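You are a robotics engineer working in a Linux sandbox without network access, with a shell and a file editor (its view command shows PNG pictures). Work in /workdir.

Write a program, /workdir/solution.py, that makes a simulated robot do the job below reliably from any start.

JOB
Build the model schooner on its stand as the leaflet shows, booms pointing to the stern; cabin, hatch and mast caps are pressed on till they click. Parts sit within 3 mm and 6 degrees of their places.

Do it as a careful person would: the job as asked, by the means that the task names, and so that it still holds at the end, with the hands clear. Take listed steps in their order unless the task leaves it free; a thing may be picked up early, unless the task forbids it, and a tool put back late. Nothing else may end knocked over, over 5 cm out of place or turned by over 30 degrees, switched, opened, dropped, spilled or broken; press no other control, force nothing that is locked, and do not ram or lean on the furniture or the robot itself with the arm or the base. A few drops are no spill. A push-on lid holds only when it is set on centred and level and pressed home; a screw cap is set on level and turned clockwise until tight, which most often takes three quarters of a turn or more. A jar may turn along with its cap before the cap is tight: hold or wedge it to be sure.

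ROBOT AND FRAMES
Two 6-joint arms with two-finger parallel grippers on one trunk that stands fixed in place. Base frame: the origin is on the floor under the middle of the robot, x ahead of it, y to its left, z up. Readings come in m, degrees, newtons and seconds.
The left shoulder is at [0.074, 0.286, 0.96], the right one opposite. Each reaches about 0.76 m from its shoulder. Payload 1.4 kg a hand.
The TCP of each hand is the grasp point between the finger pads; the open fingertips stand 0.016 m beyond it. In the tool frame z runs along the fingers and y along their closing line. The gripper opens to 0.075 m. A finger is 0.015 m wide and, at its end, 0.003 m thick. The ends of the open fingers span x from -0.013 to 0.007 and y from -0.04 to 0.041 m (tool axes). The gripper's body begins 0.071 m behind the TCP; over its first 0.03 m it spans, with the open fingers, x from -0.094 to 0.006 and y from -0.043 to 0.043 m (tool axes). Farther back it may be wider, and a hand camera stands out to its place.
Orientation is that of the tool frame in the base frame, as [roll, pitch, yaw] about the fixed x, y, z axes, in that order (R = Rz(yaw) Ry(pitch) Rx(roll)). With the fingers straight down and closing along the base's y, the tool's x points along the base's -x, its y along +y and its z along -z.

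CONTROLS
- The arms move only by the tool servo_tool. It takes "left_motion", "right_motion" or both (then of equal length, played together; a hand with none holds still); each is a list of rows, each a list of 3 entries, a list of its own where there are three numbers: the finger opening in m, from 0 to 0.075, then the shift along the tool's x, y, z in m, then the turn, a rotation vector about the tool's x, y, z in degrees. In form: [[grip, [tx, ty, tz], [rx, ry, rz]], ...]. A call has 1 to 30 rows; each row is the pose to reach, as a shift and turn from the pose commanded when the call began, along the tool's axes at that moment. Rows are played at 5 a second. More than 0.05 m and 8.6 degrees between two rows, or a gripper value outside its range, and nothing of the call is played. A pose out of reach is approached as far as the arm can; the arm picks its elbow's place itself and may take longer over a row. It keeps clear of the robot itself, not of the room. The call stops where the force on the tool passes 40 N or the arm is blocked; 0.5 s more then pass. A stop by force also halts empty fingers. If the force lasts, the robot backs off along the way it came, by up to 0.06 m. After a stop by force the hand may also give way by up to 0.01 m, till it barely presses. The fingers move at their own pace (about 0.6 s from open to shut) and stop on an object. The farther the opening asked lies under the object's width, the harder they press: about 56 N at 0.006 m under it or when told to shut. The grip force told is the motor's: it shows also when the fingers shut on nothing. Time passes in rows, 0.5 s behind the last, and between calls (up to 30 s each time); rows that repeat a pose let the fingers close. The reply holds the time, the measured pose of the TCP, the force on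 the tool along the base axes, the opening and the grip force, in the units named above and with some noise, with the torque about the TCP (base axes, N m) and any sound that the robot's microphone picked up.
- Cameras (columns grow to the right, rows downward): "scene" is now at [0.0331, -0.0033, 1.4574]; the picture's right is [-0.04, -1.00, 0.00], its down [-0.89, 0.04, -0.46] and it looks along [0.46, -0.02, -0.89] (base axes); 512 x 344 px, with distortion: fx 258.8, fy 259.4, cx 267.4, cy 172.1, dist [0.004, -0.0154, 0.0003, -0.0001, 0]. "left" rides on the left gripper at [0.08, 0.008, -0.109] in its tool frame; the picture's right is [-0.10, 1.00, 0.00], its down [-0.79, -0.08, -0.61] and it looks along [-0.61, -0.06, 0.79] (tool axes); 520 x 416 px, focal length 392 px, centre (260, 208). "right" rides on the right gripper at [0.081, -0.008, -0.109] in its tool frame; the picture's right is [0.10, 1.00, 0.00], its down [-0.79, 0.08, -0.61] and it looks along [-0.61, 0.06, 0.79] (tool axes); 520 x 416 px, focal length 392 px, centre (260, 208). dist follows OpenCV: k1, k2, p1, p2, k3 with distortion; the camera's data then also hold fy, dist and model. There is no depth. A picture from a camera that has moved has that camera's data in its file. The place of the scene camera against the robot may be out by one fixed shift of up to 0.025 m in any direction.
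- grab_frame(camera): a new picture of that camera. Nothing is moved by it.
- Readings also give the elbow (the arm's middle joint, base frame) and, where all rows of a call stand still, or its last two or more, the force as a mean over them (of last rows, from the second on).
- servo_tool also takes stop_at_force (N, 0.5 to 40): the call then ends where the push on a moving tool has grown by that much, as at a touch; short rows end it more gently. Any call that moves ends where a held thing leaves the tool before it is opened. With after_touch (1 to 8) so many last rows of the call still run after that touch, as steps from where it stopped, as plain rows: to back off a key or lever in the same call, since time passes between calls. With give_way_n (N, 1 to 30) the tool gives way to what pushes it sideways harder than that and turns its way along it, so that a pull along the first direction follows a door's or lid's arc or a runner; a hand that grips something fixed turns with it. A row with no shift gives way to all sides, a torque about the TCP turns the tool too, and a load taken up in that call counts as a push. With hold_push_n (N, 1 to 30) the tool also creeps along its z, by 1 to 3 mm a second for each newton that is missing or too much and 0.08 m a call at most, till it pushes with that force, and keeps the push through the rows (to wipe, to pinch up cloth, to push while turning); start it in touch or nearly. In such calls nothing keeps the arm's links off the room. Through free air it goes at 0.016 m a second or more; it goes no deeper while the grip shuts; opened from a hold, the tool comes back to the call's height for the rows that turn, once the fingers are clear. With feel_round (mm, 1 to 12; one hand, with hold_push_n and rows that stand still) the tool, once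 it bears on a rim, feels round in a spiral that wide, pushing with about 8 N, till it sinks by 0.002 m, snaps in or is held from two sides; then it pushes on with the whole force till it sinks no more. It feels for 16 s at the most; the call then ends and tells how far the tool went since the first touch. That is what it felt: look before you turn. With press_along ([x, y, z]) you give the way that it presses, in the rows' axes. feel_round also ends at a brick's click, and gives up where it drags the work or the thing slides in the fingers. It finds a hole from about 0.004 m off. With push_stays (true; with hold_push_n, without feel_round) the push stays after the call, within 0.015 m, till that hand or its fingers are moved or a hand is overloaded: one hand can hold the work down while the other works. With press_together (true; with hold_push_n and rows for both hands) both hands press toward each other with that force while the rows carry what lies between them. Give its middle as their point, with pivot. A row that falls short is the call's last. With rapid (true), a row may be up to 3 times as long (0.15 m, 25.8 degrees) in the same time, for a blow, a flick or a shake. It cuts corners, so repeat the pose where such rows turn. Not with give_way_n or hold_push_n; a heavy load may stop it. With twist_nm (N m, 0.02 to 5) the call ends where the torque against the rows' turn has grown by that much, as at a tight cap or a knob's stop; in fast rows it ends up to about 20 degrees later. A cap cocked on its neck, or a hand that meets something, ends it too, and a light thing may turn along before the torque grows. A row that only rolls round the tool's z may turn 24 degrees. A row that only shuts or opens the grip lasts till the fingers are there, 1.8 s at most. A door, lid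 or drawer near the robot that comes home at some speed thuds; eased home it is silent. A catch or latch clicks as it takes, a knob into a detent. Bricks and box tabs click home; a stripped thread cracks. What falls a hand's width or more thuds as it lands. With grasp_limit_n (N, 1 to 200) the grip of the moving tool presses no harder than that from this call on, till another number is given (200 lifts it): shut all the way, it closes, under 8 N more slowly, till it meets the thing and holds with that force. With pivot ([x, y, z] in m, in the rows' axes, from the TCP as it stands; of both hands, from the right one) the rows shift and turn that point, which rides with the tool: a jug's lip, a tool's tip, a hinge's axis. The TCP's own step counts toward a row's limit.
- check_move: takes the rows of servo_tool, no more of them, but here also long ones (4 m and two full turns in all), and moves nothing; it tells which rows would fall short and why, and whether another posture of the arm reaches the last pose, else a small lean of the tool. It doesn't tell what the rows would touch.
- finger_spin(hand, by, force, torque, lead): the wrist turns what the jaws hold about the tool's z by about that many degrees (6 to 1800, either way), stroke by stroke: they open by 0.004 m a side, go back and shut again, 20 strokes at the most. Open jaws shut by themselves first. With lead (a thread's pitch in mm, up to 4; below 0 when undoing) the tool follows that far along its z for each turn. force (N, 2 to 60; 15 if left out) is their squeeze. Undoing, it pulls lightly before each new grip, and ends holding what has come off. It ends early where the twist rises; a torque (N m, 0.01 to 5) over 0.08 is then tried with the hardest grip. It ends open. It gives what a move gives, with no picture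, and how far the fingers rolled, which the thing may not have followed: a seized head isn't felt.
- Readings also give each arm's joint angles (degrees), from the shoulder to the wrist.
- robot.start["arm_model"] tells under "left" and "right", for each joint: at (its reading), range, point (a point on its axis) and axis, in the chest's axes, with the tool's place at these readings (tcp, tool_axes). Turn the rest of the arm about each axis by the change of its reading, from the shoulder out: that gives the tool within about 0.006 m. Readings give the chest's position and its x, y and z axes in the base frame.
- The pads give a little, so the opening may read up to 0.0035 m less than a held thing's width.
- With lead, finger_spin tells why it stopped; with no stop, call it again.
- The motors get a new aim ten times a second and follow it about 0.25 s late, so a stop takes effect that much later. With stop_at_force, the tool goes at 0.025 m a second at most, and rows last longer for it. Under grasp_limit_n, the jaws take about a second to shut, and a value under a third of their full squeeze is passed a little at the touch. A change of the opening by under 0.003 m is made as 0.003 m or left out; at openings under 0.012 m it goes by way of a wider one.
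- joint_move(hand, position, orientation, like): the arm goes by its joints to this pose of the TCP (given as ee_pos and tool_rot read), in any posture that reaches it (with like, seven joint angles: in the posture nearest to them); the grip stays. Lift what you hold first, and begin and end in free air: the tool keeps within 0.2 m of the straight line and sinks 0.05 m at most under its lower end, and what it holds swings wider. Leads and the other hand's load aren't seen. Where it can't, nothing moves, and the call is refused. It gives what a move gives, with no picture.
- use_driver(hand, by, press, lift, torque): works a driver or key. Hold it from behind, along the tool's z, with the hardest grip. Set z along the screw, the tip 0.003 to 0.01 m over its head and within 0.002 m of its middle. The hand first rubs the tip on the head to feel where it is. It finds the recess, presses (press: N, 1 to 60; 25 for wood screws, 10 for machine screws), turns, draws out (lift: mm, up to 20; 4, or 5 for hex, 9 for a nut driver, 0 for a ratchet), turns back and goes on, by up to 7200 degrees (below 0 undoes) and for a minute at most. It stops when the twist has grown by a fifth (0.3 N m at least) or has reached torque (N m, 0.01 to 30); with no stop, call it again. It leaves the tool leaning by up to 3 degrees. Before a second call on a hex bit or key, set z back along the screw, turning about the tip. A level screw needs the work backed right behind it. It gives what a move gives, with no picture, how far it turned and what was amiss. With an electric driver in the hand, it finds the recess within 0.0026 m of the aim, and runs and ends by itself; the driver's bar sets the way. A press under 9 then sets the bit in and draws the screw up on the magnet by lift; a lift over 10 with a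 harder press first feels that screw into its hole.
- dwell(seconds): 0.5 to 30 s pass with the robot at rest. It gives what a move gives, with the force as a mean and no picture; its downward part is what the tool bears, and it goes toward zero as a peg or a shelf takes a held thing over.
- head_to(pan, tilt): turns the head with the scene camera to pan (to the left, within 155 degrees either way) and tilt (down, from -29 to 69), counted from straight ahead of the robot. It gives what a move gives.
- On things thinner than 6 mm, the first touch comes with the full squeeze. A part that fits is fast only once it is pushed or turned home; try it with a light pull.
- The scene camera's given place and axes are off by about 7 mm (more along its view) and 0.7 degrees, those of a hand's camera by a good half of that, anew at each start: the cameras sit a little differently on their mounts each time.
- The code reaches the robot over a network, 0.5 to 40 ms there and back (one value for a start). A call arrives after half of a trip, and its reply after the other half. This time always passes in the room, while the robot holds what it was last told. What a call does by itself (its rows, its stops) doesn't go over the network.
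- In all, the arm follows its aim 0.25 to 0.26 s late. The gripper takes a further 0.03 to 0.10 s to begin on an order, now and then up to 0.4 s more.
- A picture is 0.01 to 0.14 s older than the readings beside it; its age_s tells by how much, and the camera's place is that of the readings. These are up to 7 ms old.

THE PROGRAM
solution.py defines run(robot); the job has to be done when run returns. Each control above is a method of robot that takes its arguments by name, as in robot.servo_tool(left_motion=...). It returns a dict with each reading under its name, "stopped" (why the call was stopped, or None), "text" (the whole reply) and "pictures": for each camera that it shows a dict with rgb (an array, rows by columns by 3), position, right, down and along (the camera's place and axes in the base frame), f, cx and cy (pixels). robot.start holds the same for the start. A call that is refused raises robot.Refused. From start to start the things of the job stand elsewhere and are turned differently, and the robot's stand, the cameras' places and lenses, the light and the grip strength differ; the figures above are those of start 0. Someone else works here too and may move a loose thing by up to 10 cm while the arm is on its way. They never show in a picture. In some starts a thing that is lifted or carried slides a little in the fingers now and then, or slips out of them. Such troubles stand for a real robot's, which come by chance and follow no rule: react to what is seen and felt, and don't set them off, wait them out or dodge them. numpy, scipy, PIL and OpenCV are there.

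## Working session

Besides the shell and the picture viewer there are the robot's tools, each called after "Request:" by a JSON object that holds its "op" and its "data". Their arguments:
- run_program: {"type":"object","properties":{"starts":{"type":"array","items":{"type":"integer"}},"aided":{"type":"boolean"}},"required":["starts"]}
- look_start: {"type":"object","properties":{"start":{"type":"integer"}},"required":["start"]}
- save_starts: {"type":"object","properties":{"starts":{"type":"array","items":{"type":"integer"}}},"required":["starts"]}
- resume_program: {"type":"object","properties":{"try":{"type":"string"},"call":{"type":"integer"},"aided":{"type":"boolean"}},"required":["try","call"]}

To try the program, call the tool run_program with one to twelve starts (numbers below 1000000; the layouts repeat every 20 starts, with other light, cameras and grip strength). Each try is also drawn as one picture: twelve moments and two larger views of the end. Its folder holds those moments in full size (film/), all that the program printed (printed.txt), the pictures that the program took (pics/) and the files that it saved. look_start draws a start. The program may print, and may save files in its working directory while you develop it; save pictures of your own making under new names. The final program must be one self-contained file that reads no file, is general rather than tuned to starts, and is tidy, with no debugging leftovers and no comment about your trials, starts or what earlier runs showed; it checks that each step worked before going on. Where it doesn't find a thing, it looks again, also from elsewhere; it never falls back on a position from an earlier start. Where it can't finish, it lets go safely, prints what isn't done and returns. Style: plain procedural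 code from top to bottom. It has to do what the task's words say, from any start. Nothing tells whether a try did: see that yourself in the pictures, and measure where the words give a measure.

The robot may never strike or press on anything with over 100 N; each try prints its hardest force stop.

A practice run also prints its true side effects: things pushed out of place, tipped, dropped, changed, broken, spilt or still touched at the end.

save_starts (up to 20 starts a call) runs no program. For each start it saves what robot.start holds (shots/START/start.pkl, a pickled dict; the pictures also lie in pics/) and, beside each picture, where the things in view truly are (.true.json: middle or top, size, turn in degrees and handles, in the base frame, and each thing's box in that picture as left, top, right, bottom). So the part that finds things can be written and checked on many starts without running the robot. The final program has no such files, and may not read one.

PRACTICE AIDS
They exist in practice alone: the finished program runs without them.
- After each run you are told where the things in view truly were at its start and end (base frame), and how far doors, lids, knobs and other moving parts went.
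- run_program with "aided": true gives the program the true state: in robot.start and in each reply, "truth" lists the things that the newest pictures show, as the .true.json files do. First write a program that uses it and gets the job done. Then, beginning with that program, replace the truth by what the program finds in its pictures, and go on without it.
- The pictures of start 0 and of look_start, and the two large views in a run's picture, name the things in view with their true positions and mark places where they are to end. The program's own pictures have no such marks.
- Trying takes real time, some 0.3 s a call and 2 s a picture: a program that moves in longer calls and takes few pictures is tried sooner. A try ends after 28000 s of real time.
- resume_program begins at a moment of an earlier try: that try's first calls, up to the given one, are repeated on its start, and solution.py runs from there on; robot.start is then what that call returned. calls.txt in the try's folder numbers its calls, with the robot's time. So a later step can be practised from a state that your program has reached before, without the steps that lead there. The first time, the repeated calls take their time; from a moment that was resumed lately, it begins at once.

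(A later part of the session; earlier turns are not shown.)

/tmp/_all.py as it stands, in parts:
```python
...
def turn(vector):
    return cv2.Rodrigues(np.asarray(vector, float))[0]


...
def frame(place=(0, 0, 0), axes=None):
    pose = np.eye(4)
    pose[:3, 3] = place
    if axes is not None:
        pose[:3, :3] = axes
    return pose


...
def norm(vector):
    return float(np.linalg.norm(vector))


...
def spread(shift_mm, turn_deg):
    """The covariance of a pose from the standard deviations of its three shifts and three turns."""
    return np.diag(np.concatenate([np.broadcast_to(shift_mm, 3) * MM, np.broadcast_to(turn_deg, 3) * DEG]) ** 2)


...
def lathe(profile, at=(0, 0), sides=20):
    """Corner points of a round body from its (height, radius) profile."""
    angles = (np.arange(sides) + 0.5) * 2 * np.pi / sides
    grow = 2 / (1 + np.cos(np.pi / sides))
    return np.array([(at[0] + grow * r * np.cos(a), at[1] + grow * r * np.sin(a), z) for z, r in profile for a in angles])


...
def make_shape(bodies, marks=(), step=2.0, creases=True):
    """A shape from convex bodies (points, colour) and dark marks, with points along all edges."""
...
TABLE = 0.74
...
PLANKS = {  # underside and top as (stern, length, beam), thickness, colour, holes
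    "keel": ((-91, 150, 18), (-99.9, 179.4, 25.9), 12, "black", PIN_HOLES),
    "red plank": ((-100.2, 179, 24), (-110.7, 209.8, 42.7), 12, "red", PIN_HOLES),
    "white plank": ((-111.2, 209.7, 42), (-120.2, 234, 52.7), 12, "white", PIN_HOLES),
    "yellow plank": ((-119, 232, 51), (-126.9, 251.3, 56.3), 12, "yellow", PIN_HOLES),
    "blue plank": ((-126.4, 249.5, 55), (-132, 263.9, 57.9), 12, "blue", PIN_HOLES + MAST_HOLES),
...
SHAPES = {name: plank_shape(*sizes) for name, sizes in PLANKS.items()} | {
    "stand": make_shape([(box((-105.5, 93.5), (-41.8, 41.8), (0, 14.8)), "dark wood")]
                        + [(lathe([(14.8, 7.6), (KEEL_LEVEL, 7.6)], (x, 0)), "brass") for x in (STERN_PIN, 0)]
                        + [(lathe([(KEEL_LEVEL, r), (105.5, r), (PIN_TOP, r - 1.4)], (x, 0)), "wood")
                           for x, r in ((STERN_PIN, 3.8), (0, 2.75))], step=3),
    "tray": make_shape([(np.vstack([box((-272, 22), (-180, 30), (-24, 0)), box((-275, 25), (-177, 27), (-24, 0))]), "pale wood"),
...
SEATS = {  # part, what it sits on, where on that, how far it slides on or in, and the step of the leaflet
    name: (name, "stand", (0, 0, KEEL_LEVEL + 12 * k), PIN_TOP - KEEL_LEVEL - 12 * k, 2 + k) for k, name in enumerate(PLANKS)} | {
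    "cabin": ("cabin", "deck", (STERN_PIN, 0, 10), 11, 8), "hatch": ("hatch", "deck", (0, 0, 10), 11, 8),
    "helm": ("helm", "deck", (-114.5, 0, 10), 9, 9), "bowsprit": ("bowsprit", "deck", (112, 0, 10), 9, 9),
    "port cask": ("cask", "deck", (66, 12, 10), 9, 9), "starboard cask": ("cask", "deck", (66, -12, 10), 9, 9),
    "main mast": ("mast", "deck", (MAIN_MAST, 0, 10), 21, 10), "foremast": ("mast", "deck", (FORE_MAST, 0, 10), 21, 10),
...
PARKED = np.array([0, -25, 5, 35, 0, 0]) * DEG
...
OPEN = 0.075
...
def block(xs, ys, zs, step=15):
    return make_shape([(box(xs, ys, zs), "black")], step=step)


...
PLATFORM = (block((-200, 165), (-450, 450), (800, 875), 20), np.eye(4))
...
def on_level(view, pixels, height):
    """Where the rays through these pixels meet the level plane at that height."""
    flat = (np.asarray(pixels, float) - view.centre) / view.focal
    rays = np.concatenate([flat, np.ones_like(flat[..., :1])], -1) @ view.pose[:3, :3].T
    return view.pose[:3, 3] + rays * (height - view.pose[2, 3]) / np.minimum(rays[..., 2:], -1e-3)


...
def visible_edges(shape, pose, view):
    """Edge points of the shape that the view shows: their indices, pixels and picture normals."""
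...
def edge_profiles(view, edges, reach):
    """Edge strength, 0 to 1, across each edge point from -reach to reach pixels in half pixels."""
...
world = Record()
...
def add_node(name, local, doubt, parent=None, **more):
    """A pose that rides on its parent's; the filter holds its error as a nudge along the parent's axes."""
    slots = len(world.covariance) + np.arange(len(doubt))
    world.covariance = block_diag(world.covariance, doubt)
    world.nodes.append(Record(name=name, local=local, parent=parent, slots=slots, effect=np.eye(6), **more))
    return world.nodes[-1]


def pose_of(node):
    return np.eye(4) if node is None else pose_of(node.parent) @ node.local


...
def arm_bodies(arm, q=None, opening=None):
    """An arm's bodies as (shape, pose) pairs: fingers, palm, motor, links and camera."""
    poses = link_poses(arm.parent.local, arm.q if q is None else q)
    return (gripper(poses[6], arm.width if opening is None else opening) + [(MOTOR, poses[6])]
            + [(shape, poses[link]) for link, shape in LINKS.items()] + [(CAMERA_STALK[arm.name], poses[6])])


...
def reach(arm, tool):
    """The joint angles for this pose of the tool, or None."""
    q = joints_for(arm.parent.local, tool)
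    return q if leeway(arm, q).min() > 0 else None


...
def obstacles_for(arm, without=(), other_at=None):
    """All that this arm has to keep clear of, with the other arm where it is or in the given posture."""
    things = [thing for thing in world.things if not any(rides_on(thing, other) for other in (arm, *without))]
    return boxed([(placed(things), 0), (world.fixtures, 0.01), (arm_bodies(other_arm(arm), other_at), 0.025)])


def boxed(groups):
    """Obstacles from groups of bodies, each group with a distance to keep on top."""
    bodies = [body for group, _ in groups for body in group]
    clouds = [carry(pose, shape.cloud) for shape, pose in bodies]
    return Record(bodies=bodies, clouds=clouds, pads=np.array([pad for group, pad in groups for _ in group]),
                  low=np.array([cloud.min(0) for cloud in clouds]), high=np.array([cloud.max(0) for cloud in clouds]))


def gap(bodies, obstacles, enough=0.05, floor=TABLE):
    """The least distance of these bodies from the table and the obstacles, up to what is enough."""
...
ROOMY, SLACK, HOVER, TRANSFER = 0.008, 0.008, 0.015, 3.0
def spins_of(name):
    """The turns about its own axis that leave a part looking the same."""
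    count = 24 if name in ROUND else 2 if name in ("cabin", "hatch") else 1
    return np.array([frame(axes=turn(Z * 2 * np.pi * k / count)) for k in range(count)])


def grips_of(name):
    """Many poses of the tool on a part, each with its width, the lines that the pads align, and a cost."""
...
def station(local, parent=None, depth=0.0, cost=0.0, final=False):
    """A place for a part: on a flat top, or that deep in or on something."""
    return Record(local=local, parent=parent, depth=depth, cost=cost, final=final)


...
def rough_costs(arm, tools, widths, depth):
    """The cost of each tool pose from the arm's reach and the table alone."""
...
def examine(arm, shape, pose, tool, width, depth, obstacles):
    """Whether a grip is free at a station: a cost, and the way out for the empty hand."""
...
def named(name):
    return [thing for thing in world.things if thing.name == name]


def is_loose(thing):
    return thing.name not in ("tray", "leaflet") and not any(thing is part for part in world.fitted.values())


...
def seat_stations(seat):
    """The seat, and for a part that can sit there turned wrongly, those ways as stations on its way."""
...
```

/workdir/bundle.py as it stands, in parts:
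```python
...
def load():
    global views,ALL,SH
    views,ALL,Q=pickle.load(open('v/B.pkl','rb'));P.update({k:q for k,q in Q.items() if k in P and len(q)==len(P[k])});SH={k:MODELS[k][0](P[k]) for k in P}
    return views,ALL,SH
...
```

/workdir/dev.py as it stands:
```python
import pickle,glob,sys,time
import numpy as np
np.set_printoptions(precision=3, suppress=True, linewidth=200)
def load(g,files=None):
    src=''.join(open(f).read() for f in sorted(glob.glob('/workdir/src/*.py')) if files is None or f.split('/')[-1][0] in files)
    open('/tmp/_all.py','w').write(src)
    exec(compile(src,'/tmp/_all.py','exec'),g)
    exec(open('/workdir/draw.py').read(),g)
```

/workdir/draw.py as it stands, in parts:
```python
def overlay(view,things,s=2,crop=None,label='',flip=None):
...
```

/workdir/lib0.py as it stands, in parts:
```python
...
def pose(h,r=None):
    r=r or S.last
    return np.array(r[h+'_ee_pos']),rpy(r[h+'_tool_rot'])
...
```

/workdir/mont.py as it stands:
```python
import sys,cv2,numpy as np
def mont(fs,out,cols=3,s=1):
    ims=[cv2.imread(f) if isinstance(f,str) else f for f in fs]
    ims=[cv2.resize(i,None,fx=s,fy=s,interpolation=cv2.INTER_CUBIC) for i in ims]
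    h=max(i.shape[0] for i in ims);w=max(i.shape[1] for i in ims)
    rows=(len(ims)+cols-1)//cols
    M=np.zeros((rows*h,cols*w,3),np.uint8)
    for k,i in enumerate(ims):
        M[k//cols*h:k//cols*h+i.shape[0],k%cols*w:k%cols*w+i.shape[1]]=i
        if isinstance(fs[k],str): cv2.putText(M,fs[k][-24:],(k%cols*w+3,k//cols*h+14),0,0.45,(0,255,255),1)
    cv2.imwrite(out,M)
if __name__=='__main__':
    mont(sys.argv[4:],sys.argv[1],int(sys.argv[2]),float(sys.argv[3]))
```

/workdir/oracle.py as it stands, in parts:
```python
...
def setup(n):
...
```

```bash
cd /workdir && cat > diag.py <<'E'
def culprit(arm,tool,opening,ob):
    q=reach(arm,tool)
    if q is None: return 'reach'
    names=['f+','f-','palm','motor','l1','l2','l3','stalk'];nm={id(s):n for n,s in SHAPES.items()};best=(9,'')
    for n,b in zip(names,arm_bodies(arm,q,opening)):
        for o,pad in zip(ob.bodies,ob.pads):
            g=gap([b],boxed([([o],pad)]),.01,floor=0)
            best=min(best,(g,n+'/'+nm.get(id(o[0]),'plat' if o[0] is PLATFORM[0] else 'other')))
    return best[1] if best[0]<.001 else None
def diag(th,st,n=150):
    import collections
    g=grips_of(th.name);sp=spins_of(th.name)
    for arm in world.arms.values():
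        P=pose_of(st)@sp;c=np.array([rough_costs(arm,p@g.poses,g.widths,st.depth)+g.costs/2 for p in P]);idx=np.argwhere(np.isfinite(c));C=collections.Counter();ob=obstacles_for(arm,[th],PARKED);ok=[]
        for e,m in idx[np.random.permutation(len(idx))[:n]]:
            T=P[e]@g.poses[m];r=examine(arm,th.shape,P[e],T,g.widths[m],st.depth,ob)
            if r: ok.append((round(c[e,m]+r.cost,1),round(g.widths[m]*1000),round(np.degrees(np.arccos(-T[2,2])))));continue
            C[culprit(arm,T,min(OPEN,g.widths[m]+.003),boxed([([(th.shape,P[e])],0)])) or culprit(arm,T,min(OPEN,g.widths[m]+SLACK),ob) or 'way']+=1
        print('  ',arm.name,len(idx),'ok',len(ok),[tuple(map(float,o)) for o in sorted(ok)[:4]],dict(C.most_common(5)))
E
cat > t22.py <<'E'
from oracle import *
import oracle;exec(open('diag.py').read(),vars(oracle));diag=oracle.diag
site=frame((.42,0,TABLE),turn(-Z*np.pi/2))
def st(th): return station(pose_of(th),depth=th.depth)
for n,k in [(0,'deck'),(0,'yellow plank'),(0,'jib'),(0,'bowsprit'),(3,'deck'),(3,'white plank'),(7,'hatch'),(7,'red plank'),(7,'helm')]:
    setup(n);world.site=site;th=named(k)[0];print(n,k,pose_of(th)[:3,3]);diag(th,st(th))
setup(5);world.site=site;world.fitted['stand'].local=site
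world.things.append(add_node('cap',np.eye(4),spread(1,1),shape=SHAPES['cap'],depth=0))
for seat,(name,*_) in SEATS.items():
    th=[t for t in named(name) if is_loose(t)][0];s=seat_stations(seat)[0]
    if name not in PLANKS: print(seat);diag(th,s)
    th.parent,th.local=s.parent,s.local;world.fitted[seat]=th
E
python t22.py
```

```text
0 deck [0.214 0.223 0.74 ]
   left 251 ok 0 [] {'f-/plat': 76, 'f+/plat': 50, 'l3/plat': 10, 'l3/other': 7, 'palm/deck': 4}
   right 34 ok 0 [] {'f+/plat': 33, 'stalk/deck': 1}
0 yellow plank [0.419 0.241 0.74 ]
   left 517 ok 116 [(0.2, 56.0, 6.0), (0.3, 56.0, 4.0), (0.3, 56.0, 30.0), (0.4, 56.0, 3.0)] {'palm/yellow plank': 10, 'stalk/other': 9, 'l3/other': 9, 'l3/stand': 3, 'stalk/yellow plank': 1}
   right 7 ok 6 [(1.3, 56.0, 48.0), (1.6, 54.0, 47.0), (2.1, 54.0, 47.0), (2.2, 54.0, 49.0)] {'stalk/stand': 1}
0 jib [ 0.553 -0.395  0.764]
   left 0 ok 0 [] {}
   right 577 ok 0 [] {'palm/jib': 69, 'palm/mast': 36, 'motor/mast': 22, 'stalk/mast': 7, 'way': 5}
0 bowsprit [ 0.311 -0.499  0.745]
   left 0 ok 0 [] {}
   right 15 ok 0 [] {'f+/tray': 14, 'f-/bowsprit': 1}
3 deck [0.208 0.456 0.74 ]
   left 193 ok 3 [(3.0, 59.0, 14.0), (3.1, 57.0, 30.0), (3.5, 57.0, 24.0)] {'f+/plat': 45, 'l3/other': 34, 'f-/plat': 23, 'palm/other': 8, 'l2/other': 8}
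   right 0 ok 0 [] {}
3 white plank [0.601 0.334 0.74 ]
   left 0 ok 0 [] {}
   right 0 ok 0 [] {}
7 hatch [ 0.186 -0.243  0.74 ]
   left 13 ok 0 [] {'palm/plat': 13}
   right 116 ok 0 [] {'palm/plat': 71, 'stalk/plat': 24, 'l3/plat': 7, 'f+/plat': 5, 'motor/plat': 4}
7 red plank [ 0.217 -0.105  0.74 ]
   left 176 ok 0 [] {'f-/plat': 115, 'l3/plat': 13, 'f+/red plank': 10, 'f-/red plank': 9, 'stalk/red plank': 3}
   right 378 ok 0 [] {'f+/plat': 85, 'f-/plat': 18, 'l3/plat': 12, 'f+/red plank': 10, 'stalk/tray': 6}
7 helm [ 0.493 -0.031  0.748]
   left 19 ok 10 [(1.1, 11.0, 16.0), (1.8, 11.0, 19.0), (1.8, 11.0, 19.0), (1.9, 11.0, 34.0)] {'stalk/stand': 6, 'f-/helm': 2, 'f+/helm': 1}
   right 62 ok 41 [(0.5, 11.0, 4.0), (0.6, 11.0, 1.0), (0.6, 11.0, 5.0), (0.7, 11.0, 6.0)] {'way': 10, 'f+/helm': 10, 'f-/helm': 1}
cabin
   left 930 ok 52 [(0.6, 38.0, 6.0), (0.6, 38.0, 13.0), (0.7, 38.0, 9.0), (0.7, 38.0, 10.0)] {'f+/deck': 82, 'f-/deck': 6, 'f+/blue plank': 3, 'l2/plat': 3, 'f-/blue plank': 2}
   right 898 ok 16 [(0.5, 38.0, 74.0), (0.7, 34.0, 51.0), (0.8, 34.0, 37.0), (0.9, 34.0, 30.0)] {'l2/plat': 43, 'l3/deck': 32, 'f+/deck': 24, 'stalk/deck': 14, 'stalk/red plank': 9}
hatch
   left 748 ok 18 [(1.1, 28.0, 74.0), (1.2, 28.0, 78.0), (1.3, 28.0, 13.0), (1.3, 28.0, 15.0)] {'f+/deck': 69, 'l2/plat': 27, 'stalk/deck': 14, 'f-/deck': 7, 'palm/deck': 4}
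   right 751 ok 16 [(1.0, 28.0, 75.0), (1.3, 31.0, 38.0), (1.4, 28.0, 20.0), (1.4, 28.0, 60.0)] {'f+/deck': 68, 'l2/plat': 25, 'stalk/deck': 20, 'palm/deck': 9, 'palm/blue plank': 6}
helm
   left 639 ok 12 [(1.0, 14.0, 77.0), (1.2, 14.0, 7.0), (1.2, 14.0, 27.0), (1.2, 14.0, 44.0)] {'f+/helm': 49, 'f-/helm': 48, 'f+/deck': 33, 'f+/cabin': 4, 'f-/deck': 4}
   right 280 ok 21 [(1.0, 14.0, 77.0), (1.1, 14.0, 70.0), (1.1, 14.0, 73.0), (1.1, 14.0, 74.0)] {'f+/deck': 41, 'f+/helm': 37, 'f-/helm': 24, 'stalk/hatch': 10, 'l2/plat': 5}
bowsprit
   left 633 ok 11 [(0.9, 10.0, 38.0), (0.9, 10.0, 39.0), (1.0, 10.0, 34.0), (1.0, 10.0, 36.0)] {'f+/bowsprit': 36, 'l2/plat': 33, 'stalk/hatch': 22, 'f+/deck': 21, 'f-/bowsprit': 15}
   right 712 ok 72 [(0.8, 10.0, 9.0), (0.8, 10.0, 28.0), (0.9, 10.0, 34.0), (0.9, 10.0, 35.0)] {'f+/deck': 65, 'f-/deck': 11, 'stalk/tray': 1, 'palm/bowsprit': 1}
port cask
   left 6593 ok 31 [(0.7, 14.0, 22.0), (0.7, 14.0, 30.0), (0.9, 14.0, 22.0), (0.9, 14.0, 30.0)] {'f+/deck': 52, 'f-/deck': 24, 'stalk/cabin': 8, 'l2/plat': 7, 'stalk/deck': 4}
   right 10708 ok 36 [(0.5, 14.0, 8.0), (0.5, 14.0, 48.0), (0.6, 14.0, 30.0), (0.6, 14.0, 38.0)] {'f+/deck': 71, 'f-/deck': 14, 'f-/bowsprit': 8, 'palm/bowsprit': 7, 'f-/hatch': 6}
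starboard cask
   left 7641 ok 30 [(0.5, 14.0, 48.0), (0.6, 14.0, 33.0), (0.6, 14.0, 65.0), (0.9, 14.0, 24.0)] {'f+/deck': 63, 'f+/cask': 17, 'stalk/deck': 12, 'f-/cask': 5, 'l2/plat': 5}
   right 11197 ok 30 [(0.9, 14.0, 46.0), (0.9, 14.0, 71.0), (1.0, 14.0, 7.0), (1.2, 14.0, 21.0)] {'f+/deck': 56, 'f-/deck': 25, 'f-/cask': 16, 'f+/cask': 13, 'f-/bowsprit': 4}
main mast
   left 6983 ok 138 [(0.1, 8.0, 15.0), (0.1, 8.0, 16.0), (0.1, 8.0, 22.0), (0.1, 8.0, 24.0)] {'palm/mast': 5, 'way': 4, 'palm/deck': 2, 'palm/helm': 1}
   right 6033 ok 123 [(0.1, 8.0, 22.0), (0.1, 8.0, 35.0), (0.1, 8.0, 39.0), (0.1, 8.0, 45.0)] {'way': 11, 'palm/mast': 7, 'stalk/deck': 3, 'stalk/bowsprit': 2, 'stalk/cask': 2}
foremast
   left 5943 ok 95 [(0.1, 8.0, 25.0), (0.1, 8.0, 26.0), (0.1, 8.0, 35.0), (0.2, 8.0, 32.0)] {'palm/mast': 38, 'way': 9, 'f+/mast': 3, 'palm/cabin': 2, 'stalk/blue plank': 1}
   right 7124 ok 135 [(0.1, 8.0, 22.0), (0.1, 8.0, 24.0), (0.1, 8.0, 31.0), (0.1, 8.0, 33.0)] {'way': 8, 'palm/mast': 6, 'palm/bowsprit': 1}
large gaff
   left 300 ok 10 [(1.2, 14.0, 46.0), (1.3, 14.0, 46.0), (1.5, 14.0, 39.0), (1.5, 14.0, 46.0)] {'palm/large gaff': 75, 'f+/large gaff': 65}
   right 241 ok 14 [(1.2, 14.0, 54.0), (1.4, 14.0, 38.0), (1.4, 14.0, 39.0), (1.5, 14.0, 34.0)] {'palm/mast': 63, 'f+/large gaff': 51, 'stalk/mast': 7, 'f-/mast': 6, 'stalk/bowsprit': 5}
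small gaff
   left 262 ok 1 [(1.8, 14.0, 37.0)] {'f+/small gaff': 88, 'palm/small gaff': 29, 'motor/large gaff': 20, 'stalk/large gaff': 8, 'palm/mast': 4}
   right 290 ok 77 [(1.2, 14.0, 45.0), (1.2, 14.0, 56.0), (1.2, 14.0, 57.0), (1.2, 14.0, 63.0)] {'f+/small gaff': 59, 'stalk/bowsprit': 10, 'palm/mast': 3, 'palm/bowsprit': 1}
jib
   left 362 ok 0 [] {'palm/jib': 59, 'l3/large gaff': 34, 'f+/jib': 15, 'motor/mast': 9, 'f-/jib': 9}
   right 757 ok 68 [(0.3, 2.0, 26.0), (0.3, 2.0, 33.0), (0.4, 2.0, 37.0), (0.4, 2.0, 38.0)] {'palm/jib': 41, 'f+/deck': 19, 'f+/jib': 11, 'palm/bowsprit': 3, 'f-/deck': 2}
main cap
   left 6430 ok 124 [(0.1, 15.0, 28.0), (0.1, 15.0, 32.0), (0.1, 15.0, 32.0), (0.1, 15.0, 34.0)] {'f+/large gaff': 16, 'way': 7, 'f-/large gaff': 2, 'palm/large gaff': 1}
   right 5509 ok 122 [(0.1, 15.0, 30.0), (0.1, 15.0, 30.0), (0.1, 15.0, 30.0), (0.1, 15.0, 33.0)] {'f-/mast': 6, 'f-/small gaff': 6, 'f-/large gaff': 4, 'palm/jib': 4, 'palm/mast': 3}
fore cap
   left 5419 ok 116 [(0.1, 15.0, 31.0), (0.1, 15.0, 36.0), (0.1, 15.0, 40.0), (0.1, 15.0, 41.0)] {'palm/cap': 21, 'stalk/large gaff': 4, 'palm/large gaff': 3, 'way': 2, 'f+/small gaff': 2}
   right 6519 ok 136 [(0.1, 15.0, 28.0), (0.1, 15.0, 37.0), (0.1, 15.0, 57.0), (0.2, 15.0, 31.0)] {'f-/small gaff': 6, 'f-/jib': 5, 'way': 2, 'stalk/jib': 1}
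```

```bash
cd /workdir && cat > t23.py <<'E'
from rp import *
A=pickle.load(open('v/S.pkl','rb'));sh=block((-200,135),(-380,380),(860,887),5);c=[]
for s in A:
    v=A[s][0][0];g=v.image[:,200:330].mean(1);d=np.linalg.norm(g[2:]-g[:-2],axis=1);r=225+d[225:290].argmax()+1
    print(s,r,v.pose[:3,3],[round(on_level(v,[265,r],z)[0],4) for z in(.85,.875,.9)])
    for v in A[s][0][3:]:
        v.blockers=v.own;e=visible_edges(sh,np.eye(4),v);c.append((len(e.index),len(c),v))
ims=[]
for n,_,v in sorted(c)[::-1][:6]: ims.append(overlay(v,[(sh,np.eye(4))],1.2))
for v in A[100][0][:3]: v.blockers=[];ims.append(overlay(v,[(sh,np.eye(4))]+[(make_shape([(lathe([(0,37),(20,37)]),'black')]),frame((.047,y,.887))) for y in(.3,-.3)],1.2))
mont(ims,'v/a.png',3)
E
python t23.py
```

```text
100 242 [0.035 0.004 1.444] [np.float64(0.1657), np.float64(0.1601), np.float64(0.1546)]
101 233 [ 0.04  -0.016  1.45 ] [np.float64(0.1664), np.float64(0.1612), np.float64(0.1559)]
102 243 [ 0.032 -0.008  1.456] [np.float64(0.1639), np.float64(0.1584), np.float64(0.153)]
103 257 [0.037 0.004 1.455] [np.float64(0.1639), np.float64(0.1586), np.float64(0.1533)]
104 235 [ 0.041 -0.009  1.45 ] [np.float64(0.1663), np.float64(0.1611), np.float64(0.1559)]
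105 237 [ 0.038 -0.004  1.447] [np.float64(0.1641), np.float64(0.1588), np.float64(0.1535)]
106 250 [0.041 0.    1.442] [np.float64(0.1638), np.float64(0.1586), np.float64(0.1534)]
107 243 [ 0.039 -0.004  1.433] [np.float64(0.1721), np.float64(0.1664), np.float64(0.1607)]
108 250 [ 0.033 -0.003  1.45 ] [np.float64(0.1636), np.float64(0.1582), np.float64(0.1527)]
109 237 [0.037 0.001 1.435] [np.float64(0.166), np.float64(0.1605), np.float64(0.155)]
110 251 [0.041 0.012 1.44 ] [np.float64(0.1648), np.float64(0.1595), np.float64(0.1542)]
111 235 [0.041 0.009 1.445] [np.float64(0.1644), np.float64(0.1592), np.float64(0.1541)]
```

View /workdir/v/a.png

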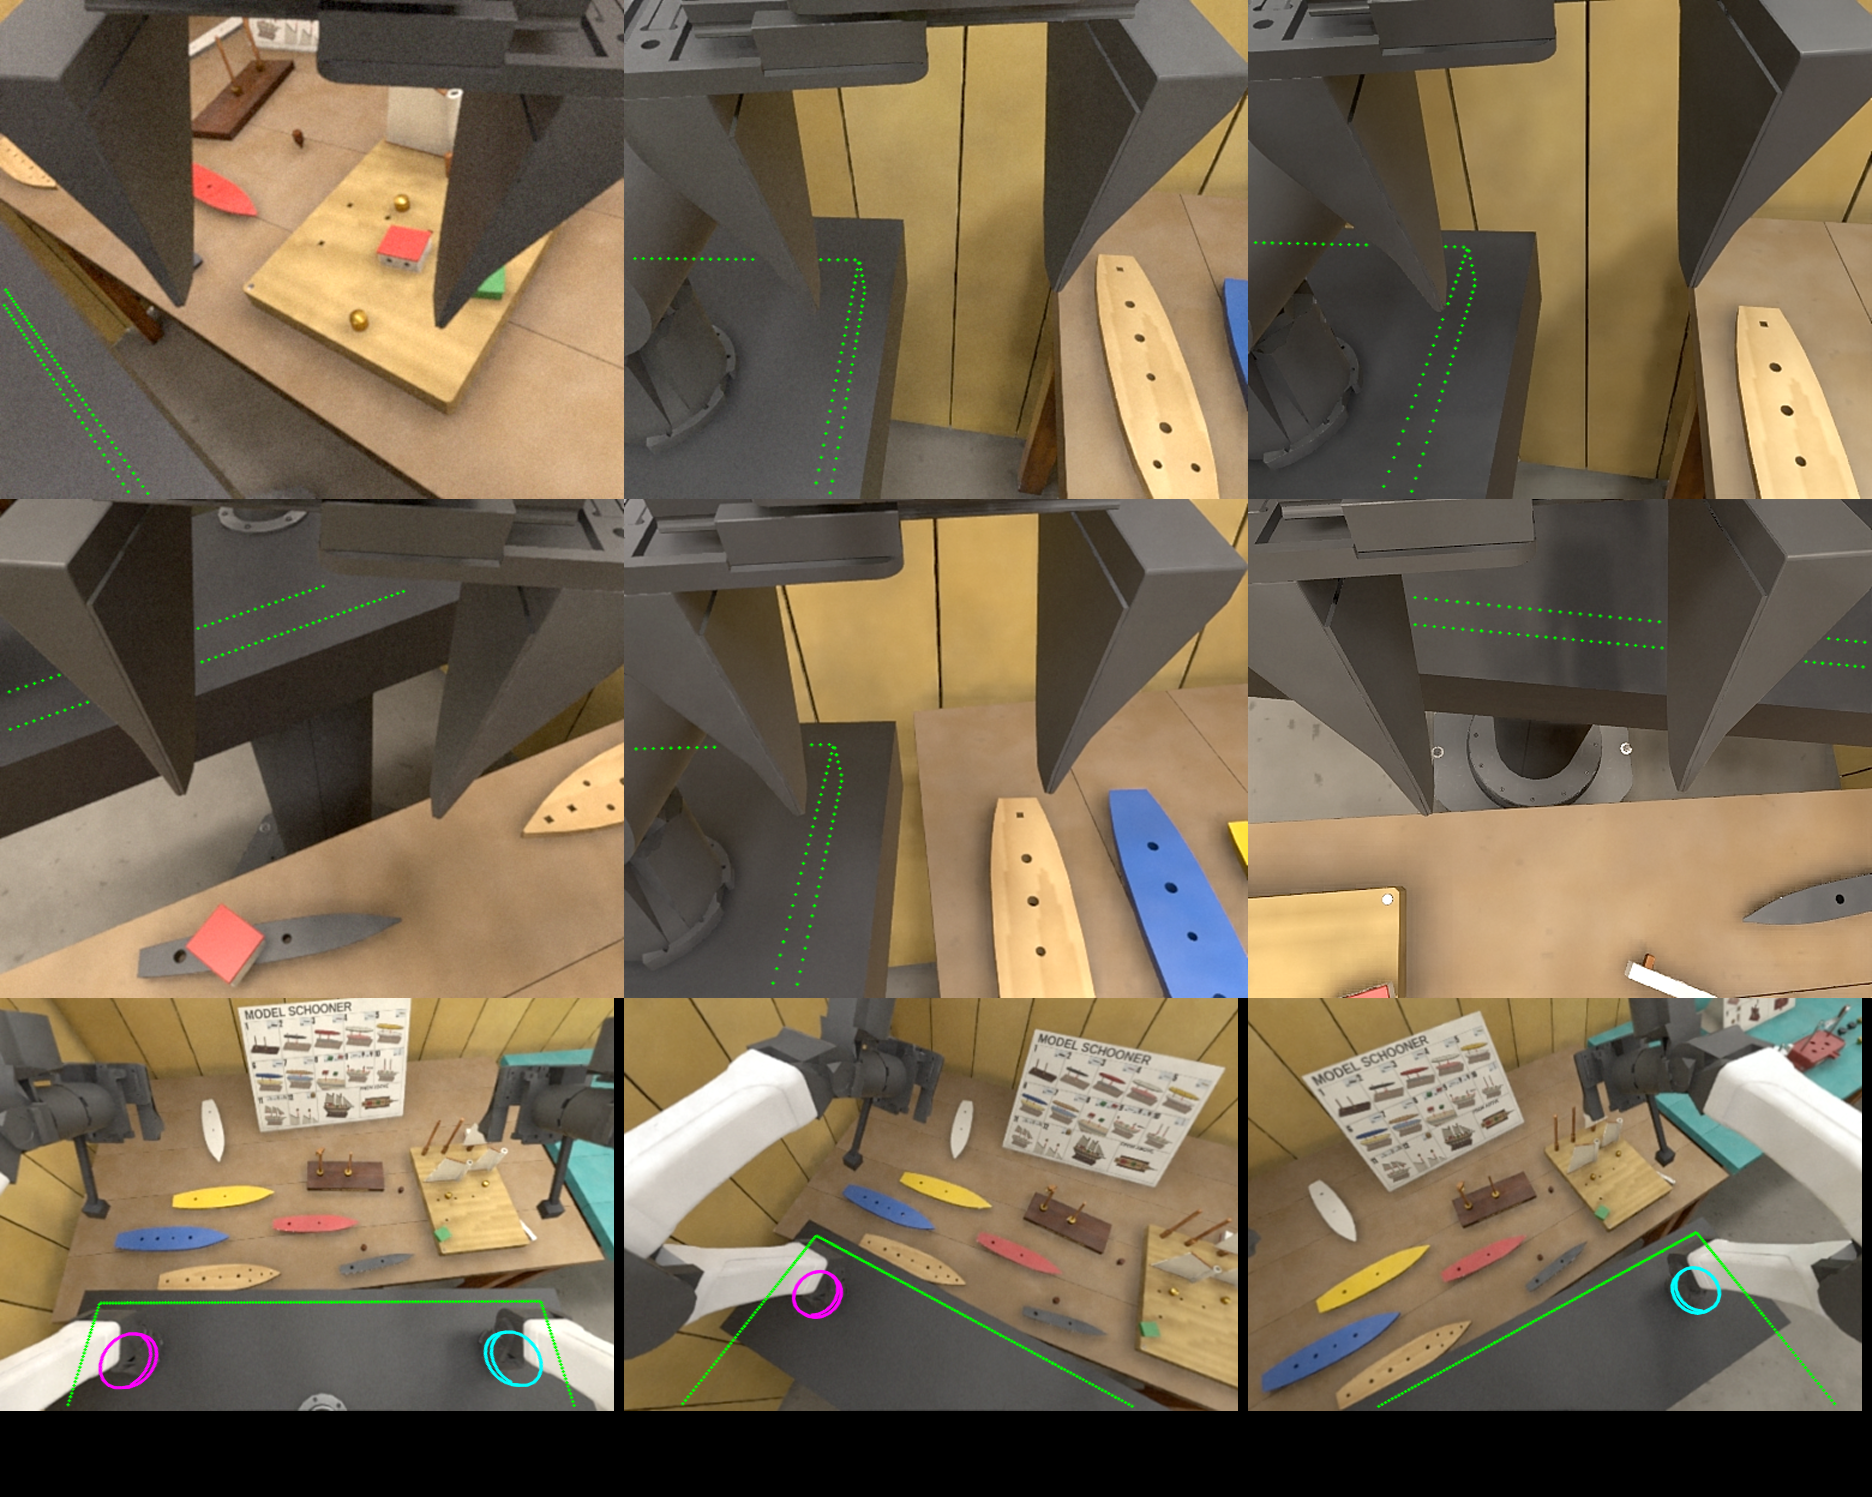

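```bash
cd /workdir && cat > t23.py <<'E'
from rp import *
A=pickle.load(open('v/S.pkl','rb'));sh=block((-200,160),(-420,420),(830,870),8);c=[]
for s in A:
    for v in A[s][0][3:]:
        v.blockers=v.own;e=visible_edges(sh,np.eye(4),v)
        if sum(f.good for f in v.fits.values())>=1: c.append((len(e.index),len(c),v))
V=[v for n,_,v in sorted(c,key=lambda x:-x[0])[:12]]
def f(p):
    sh=block((-200,p[0]),(-p[1],p[1]),(p[2],p[3]),8);t=0
    for v in V:
        e=visible_edges(sh,np.eye(4),v)
        if len(e.index): s=edge_profiles(v,e,3).max(1);t+=(s*s/(s*s+.3)).sum()/len(s)
    return t
p=[160,420,830,870]
for it in range(3):
    for k,r in enumerate((12,30,30,20)):
        xs=p[k]+np.arange(-r,r+1,2);ys=[f(p[:k]+[x]+p[k+1:]) for x in xs];p[k]=xs[np.argmax(ys)]
    print(p,max(ys))
sh=block((-200,p[0]),(-p[1],p[1]),(p[2],p[3]),8)
mont([overlay(v,[(sh,np.eye(4))],.7) for v in V[:8]],'v/a.png',4)
E
python t23.py
```

```text
[np.int64(172), np.int64(420), np.int64(816), np.int64(866)] 7.6641617
[np.int64(168), np.int64(420), np.int64(804), np.int64(866)] 8.890953
[np.int64(166), np.int64(422), np.int64(798), np.int64(864)] 9.793142
```

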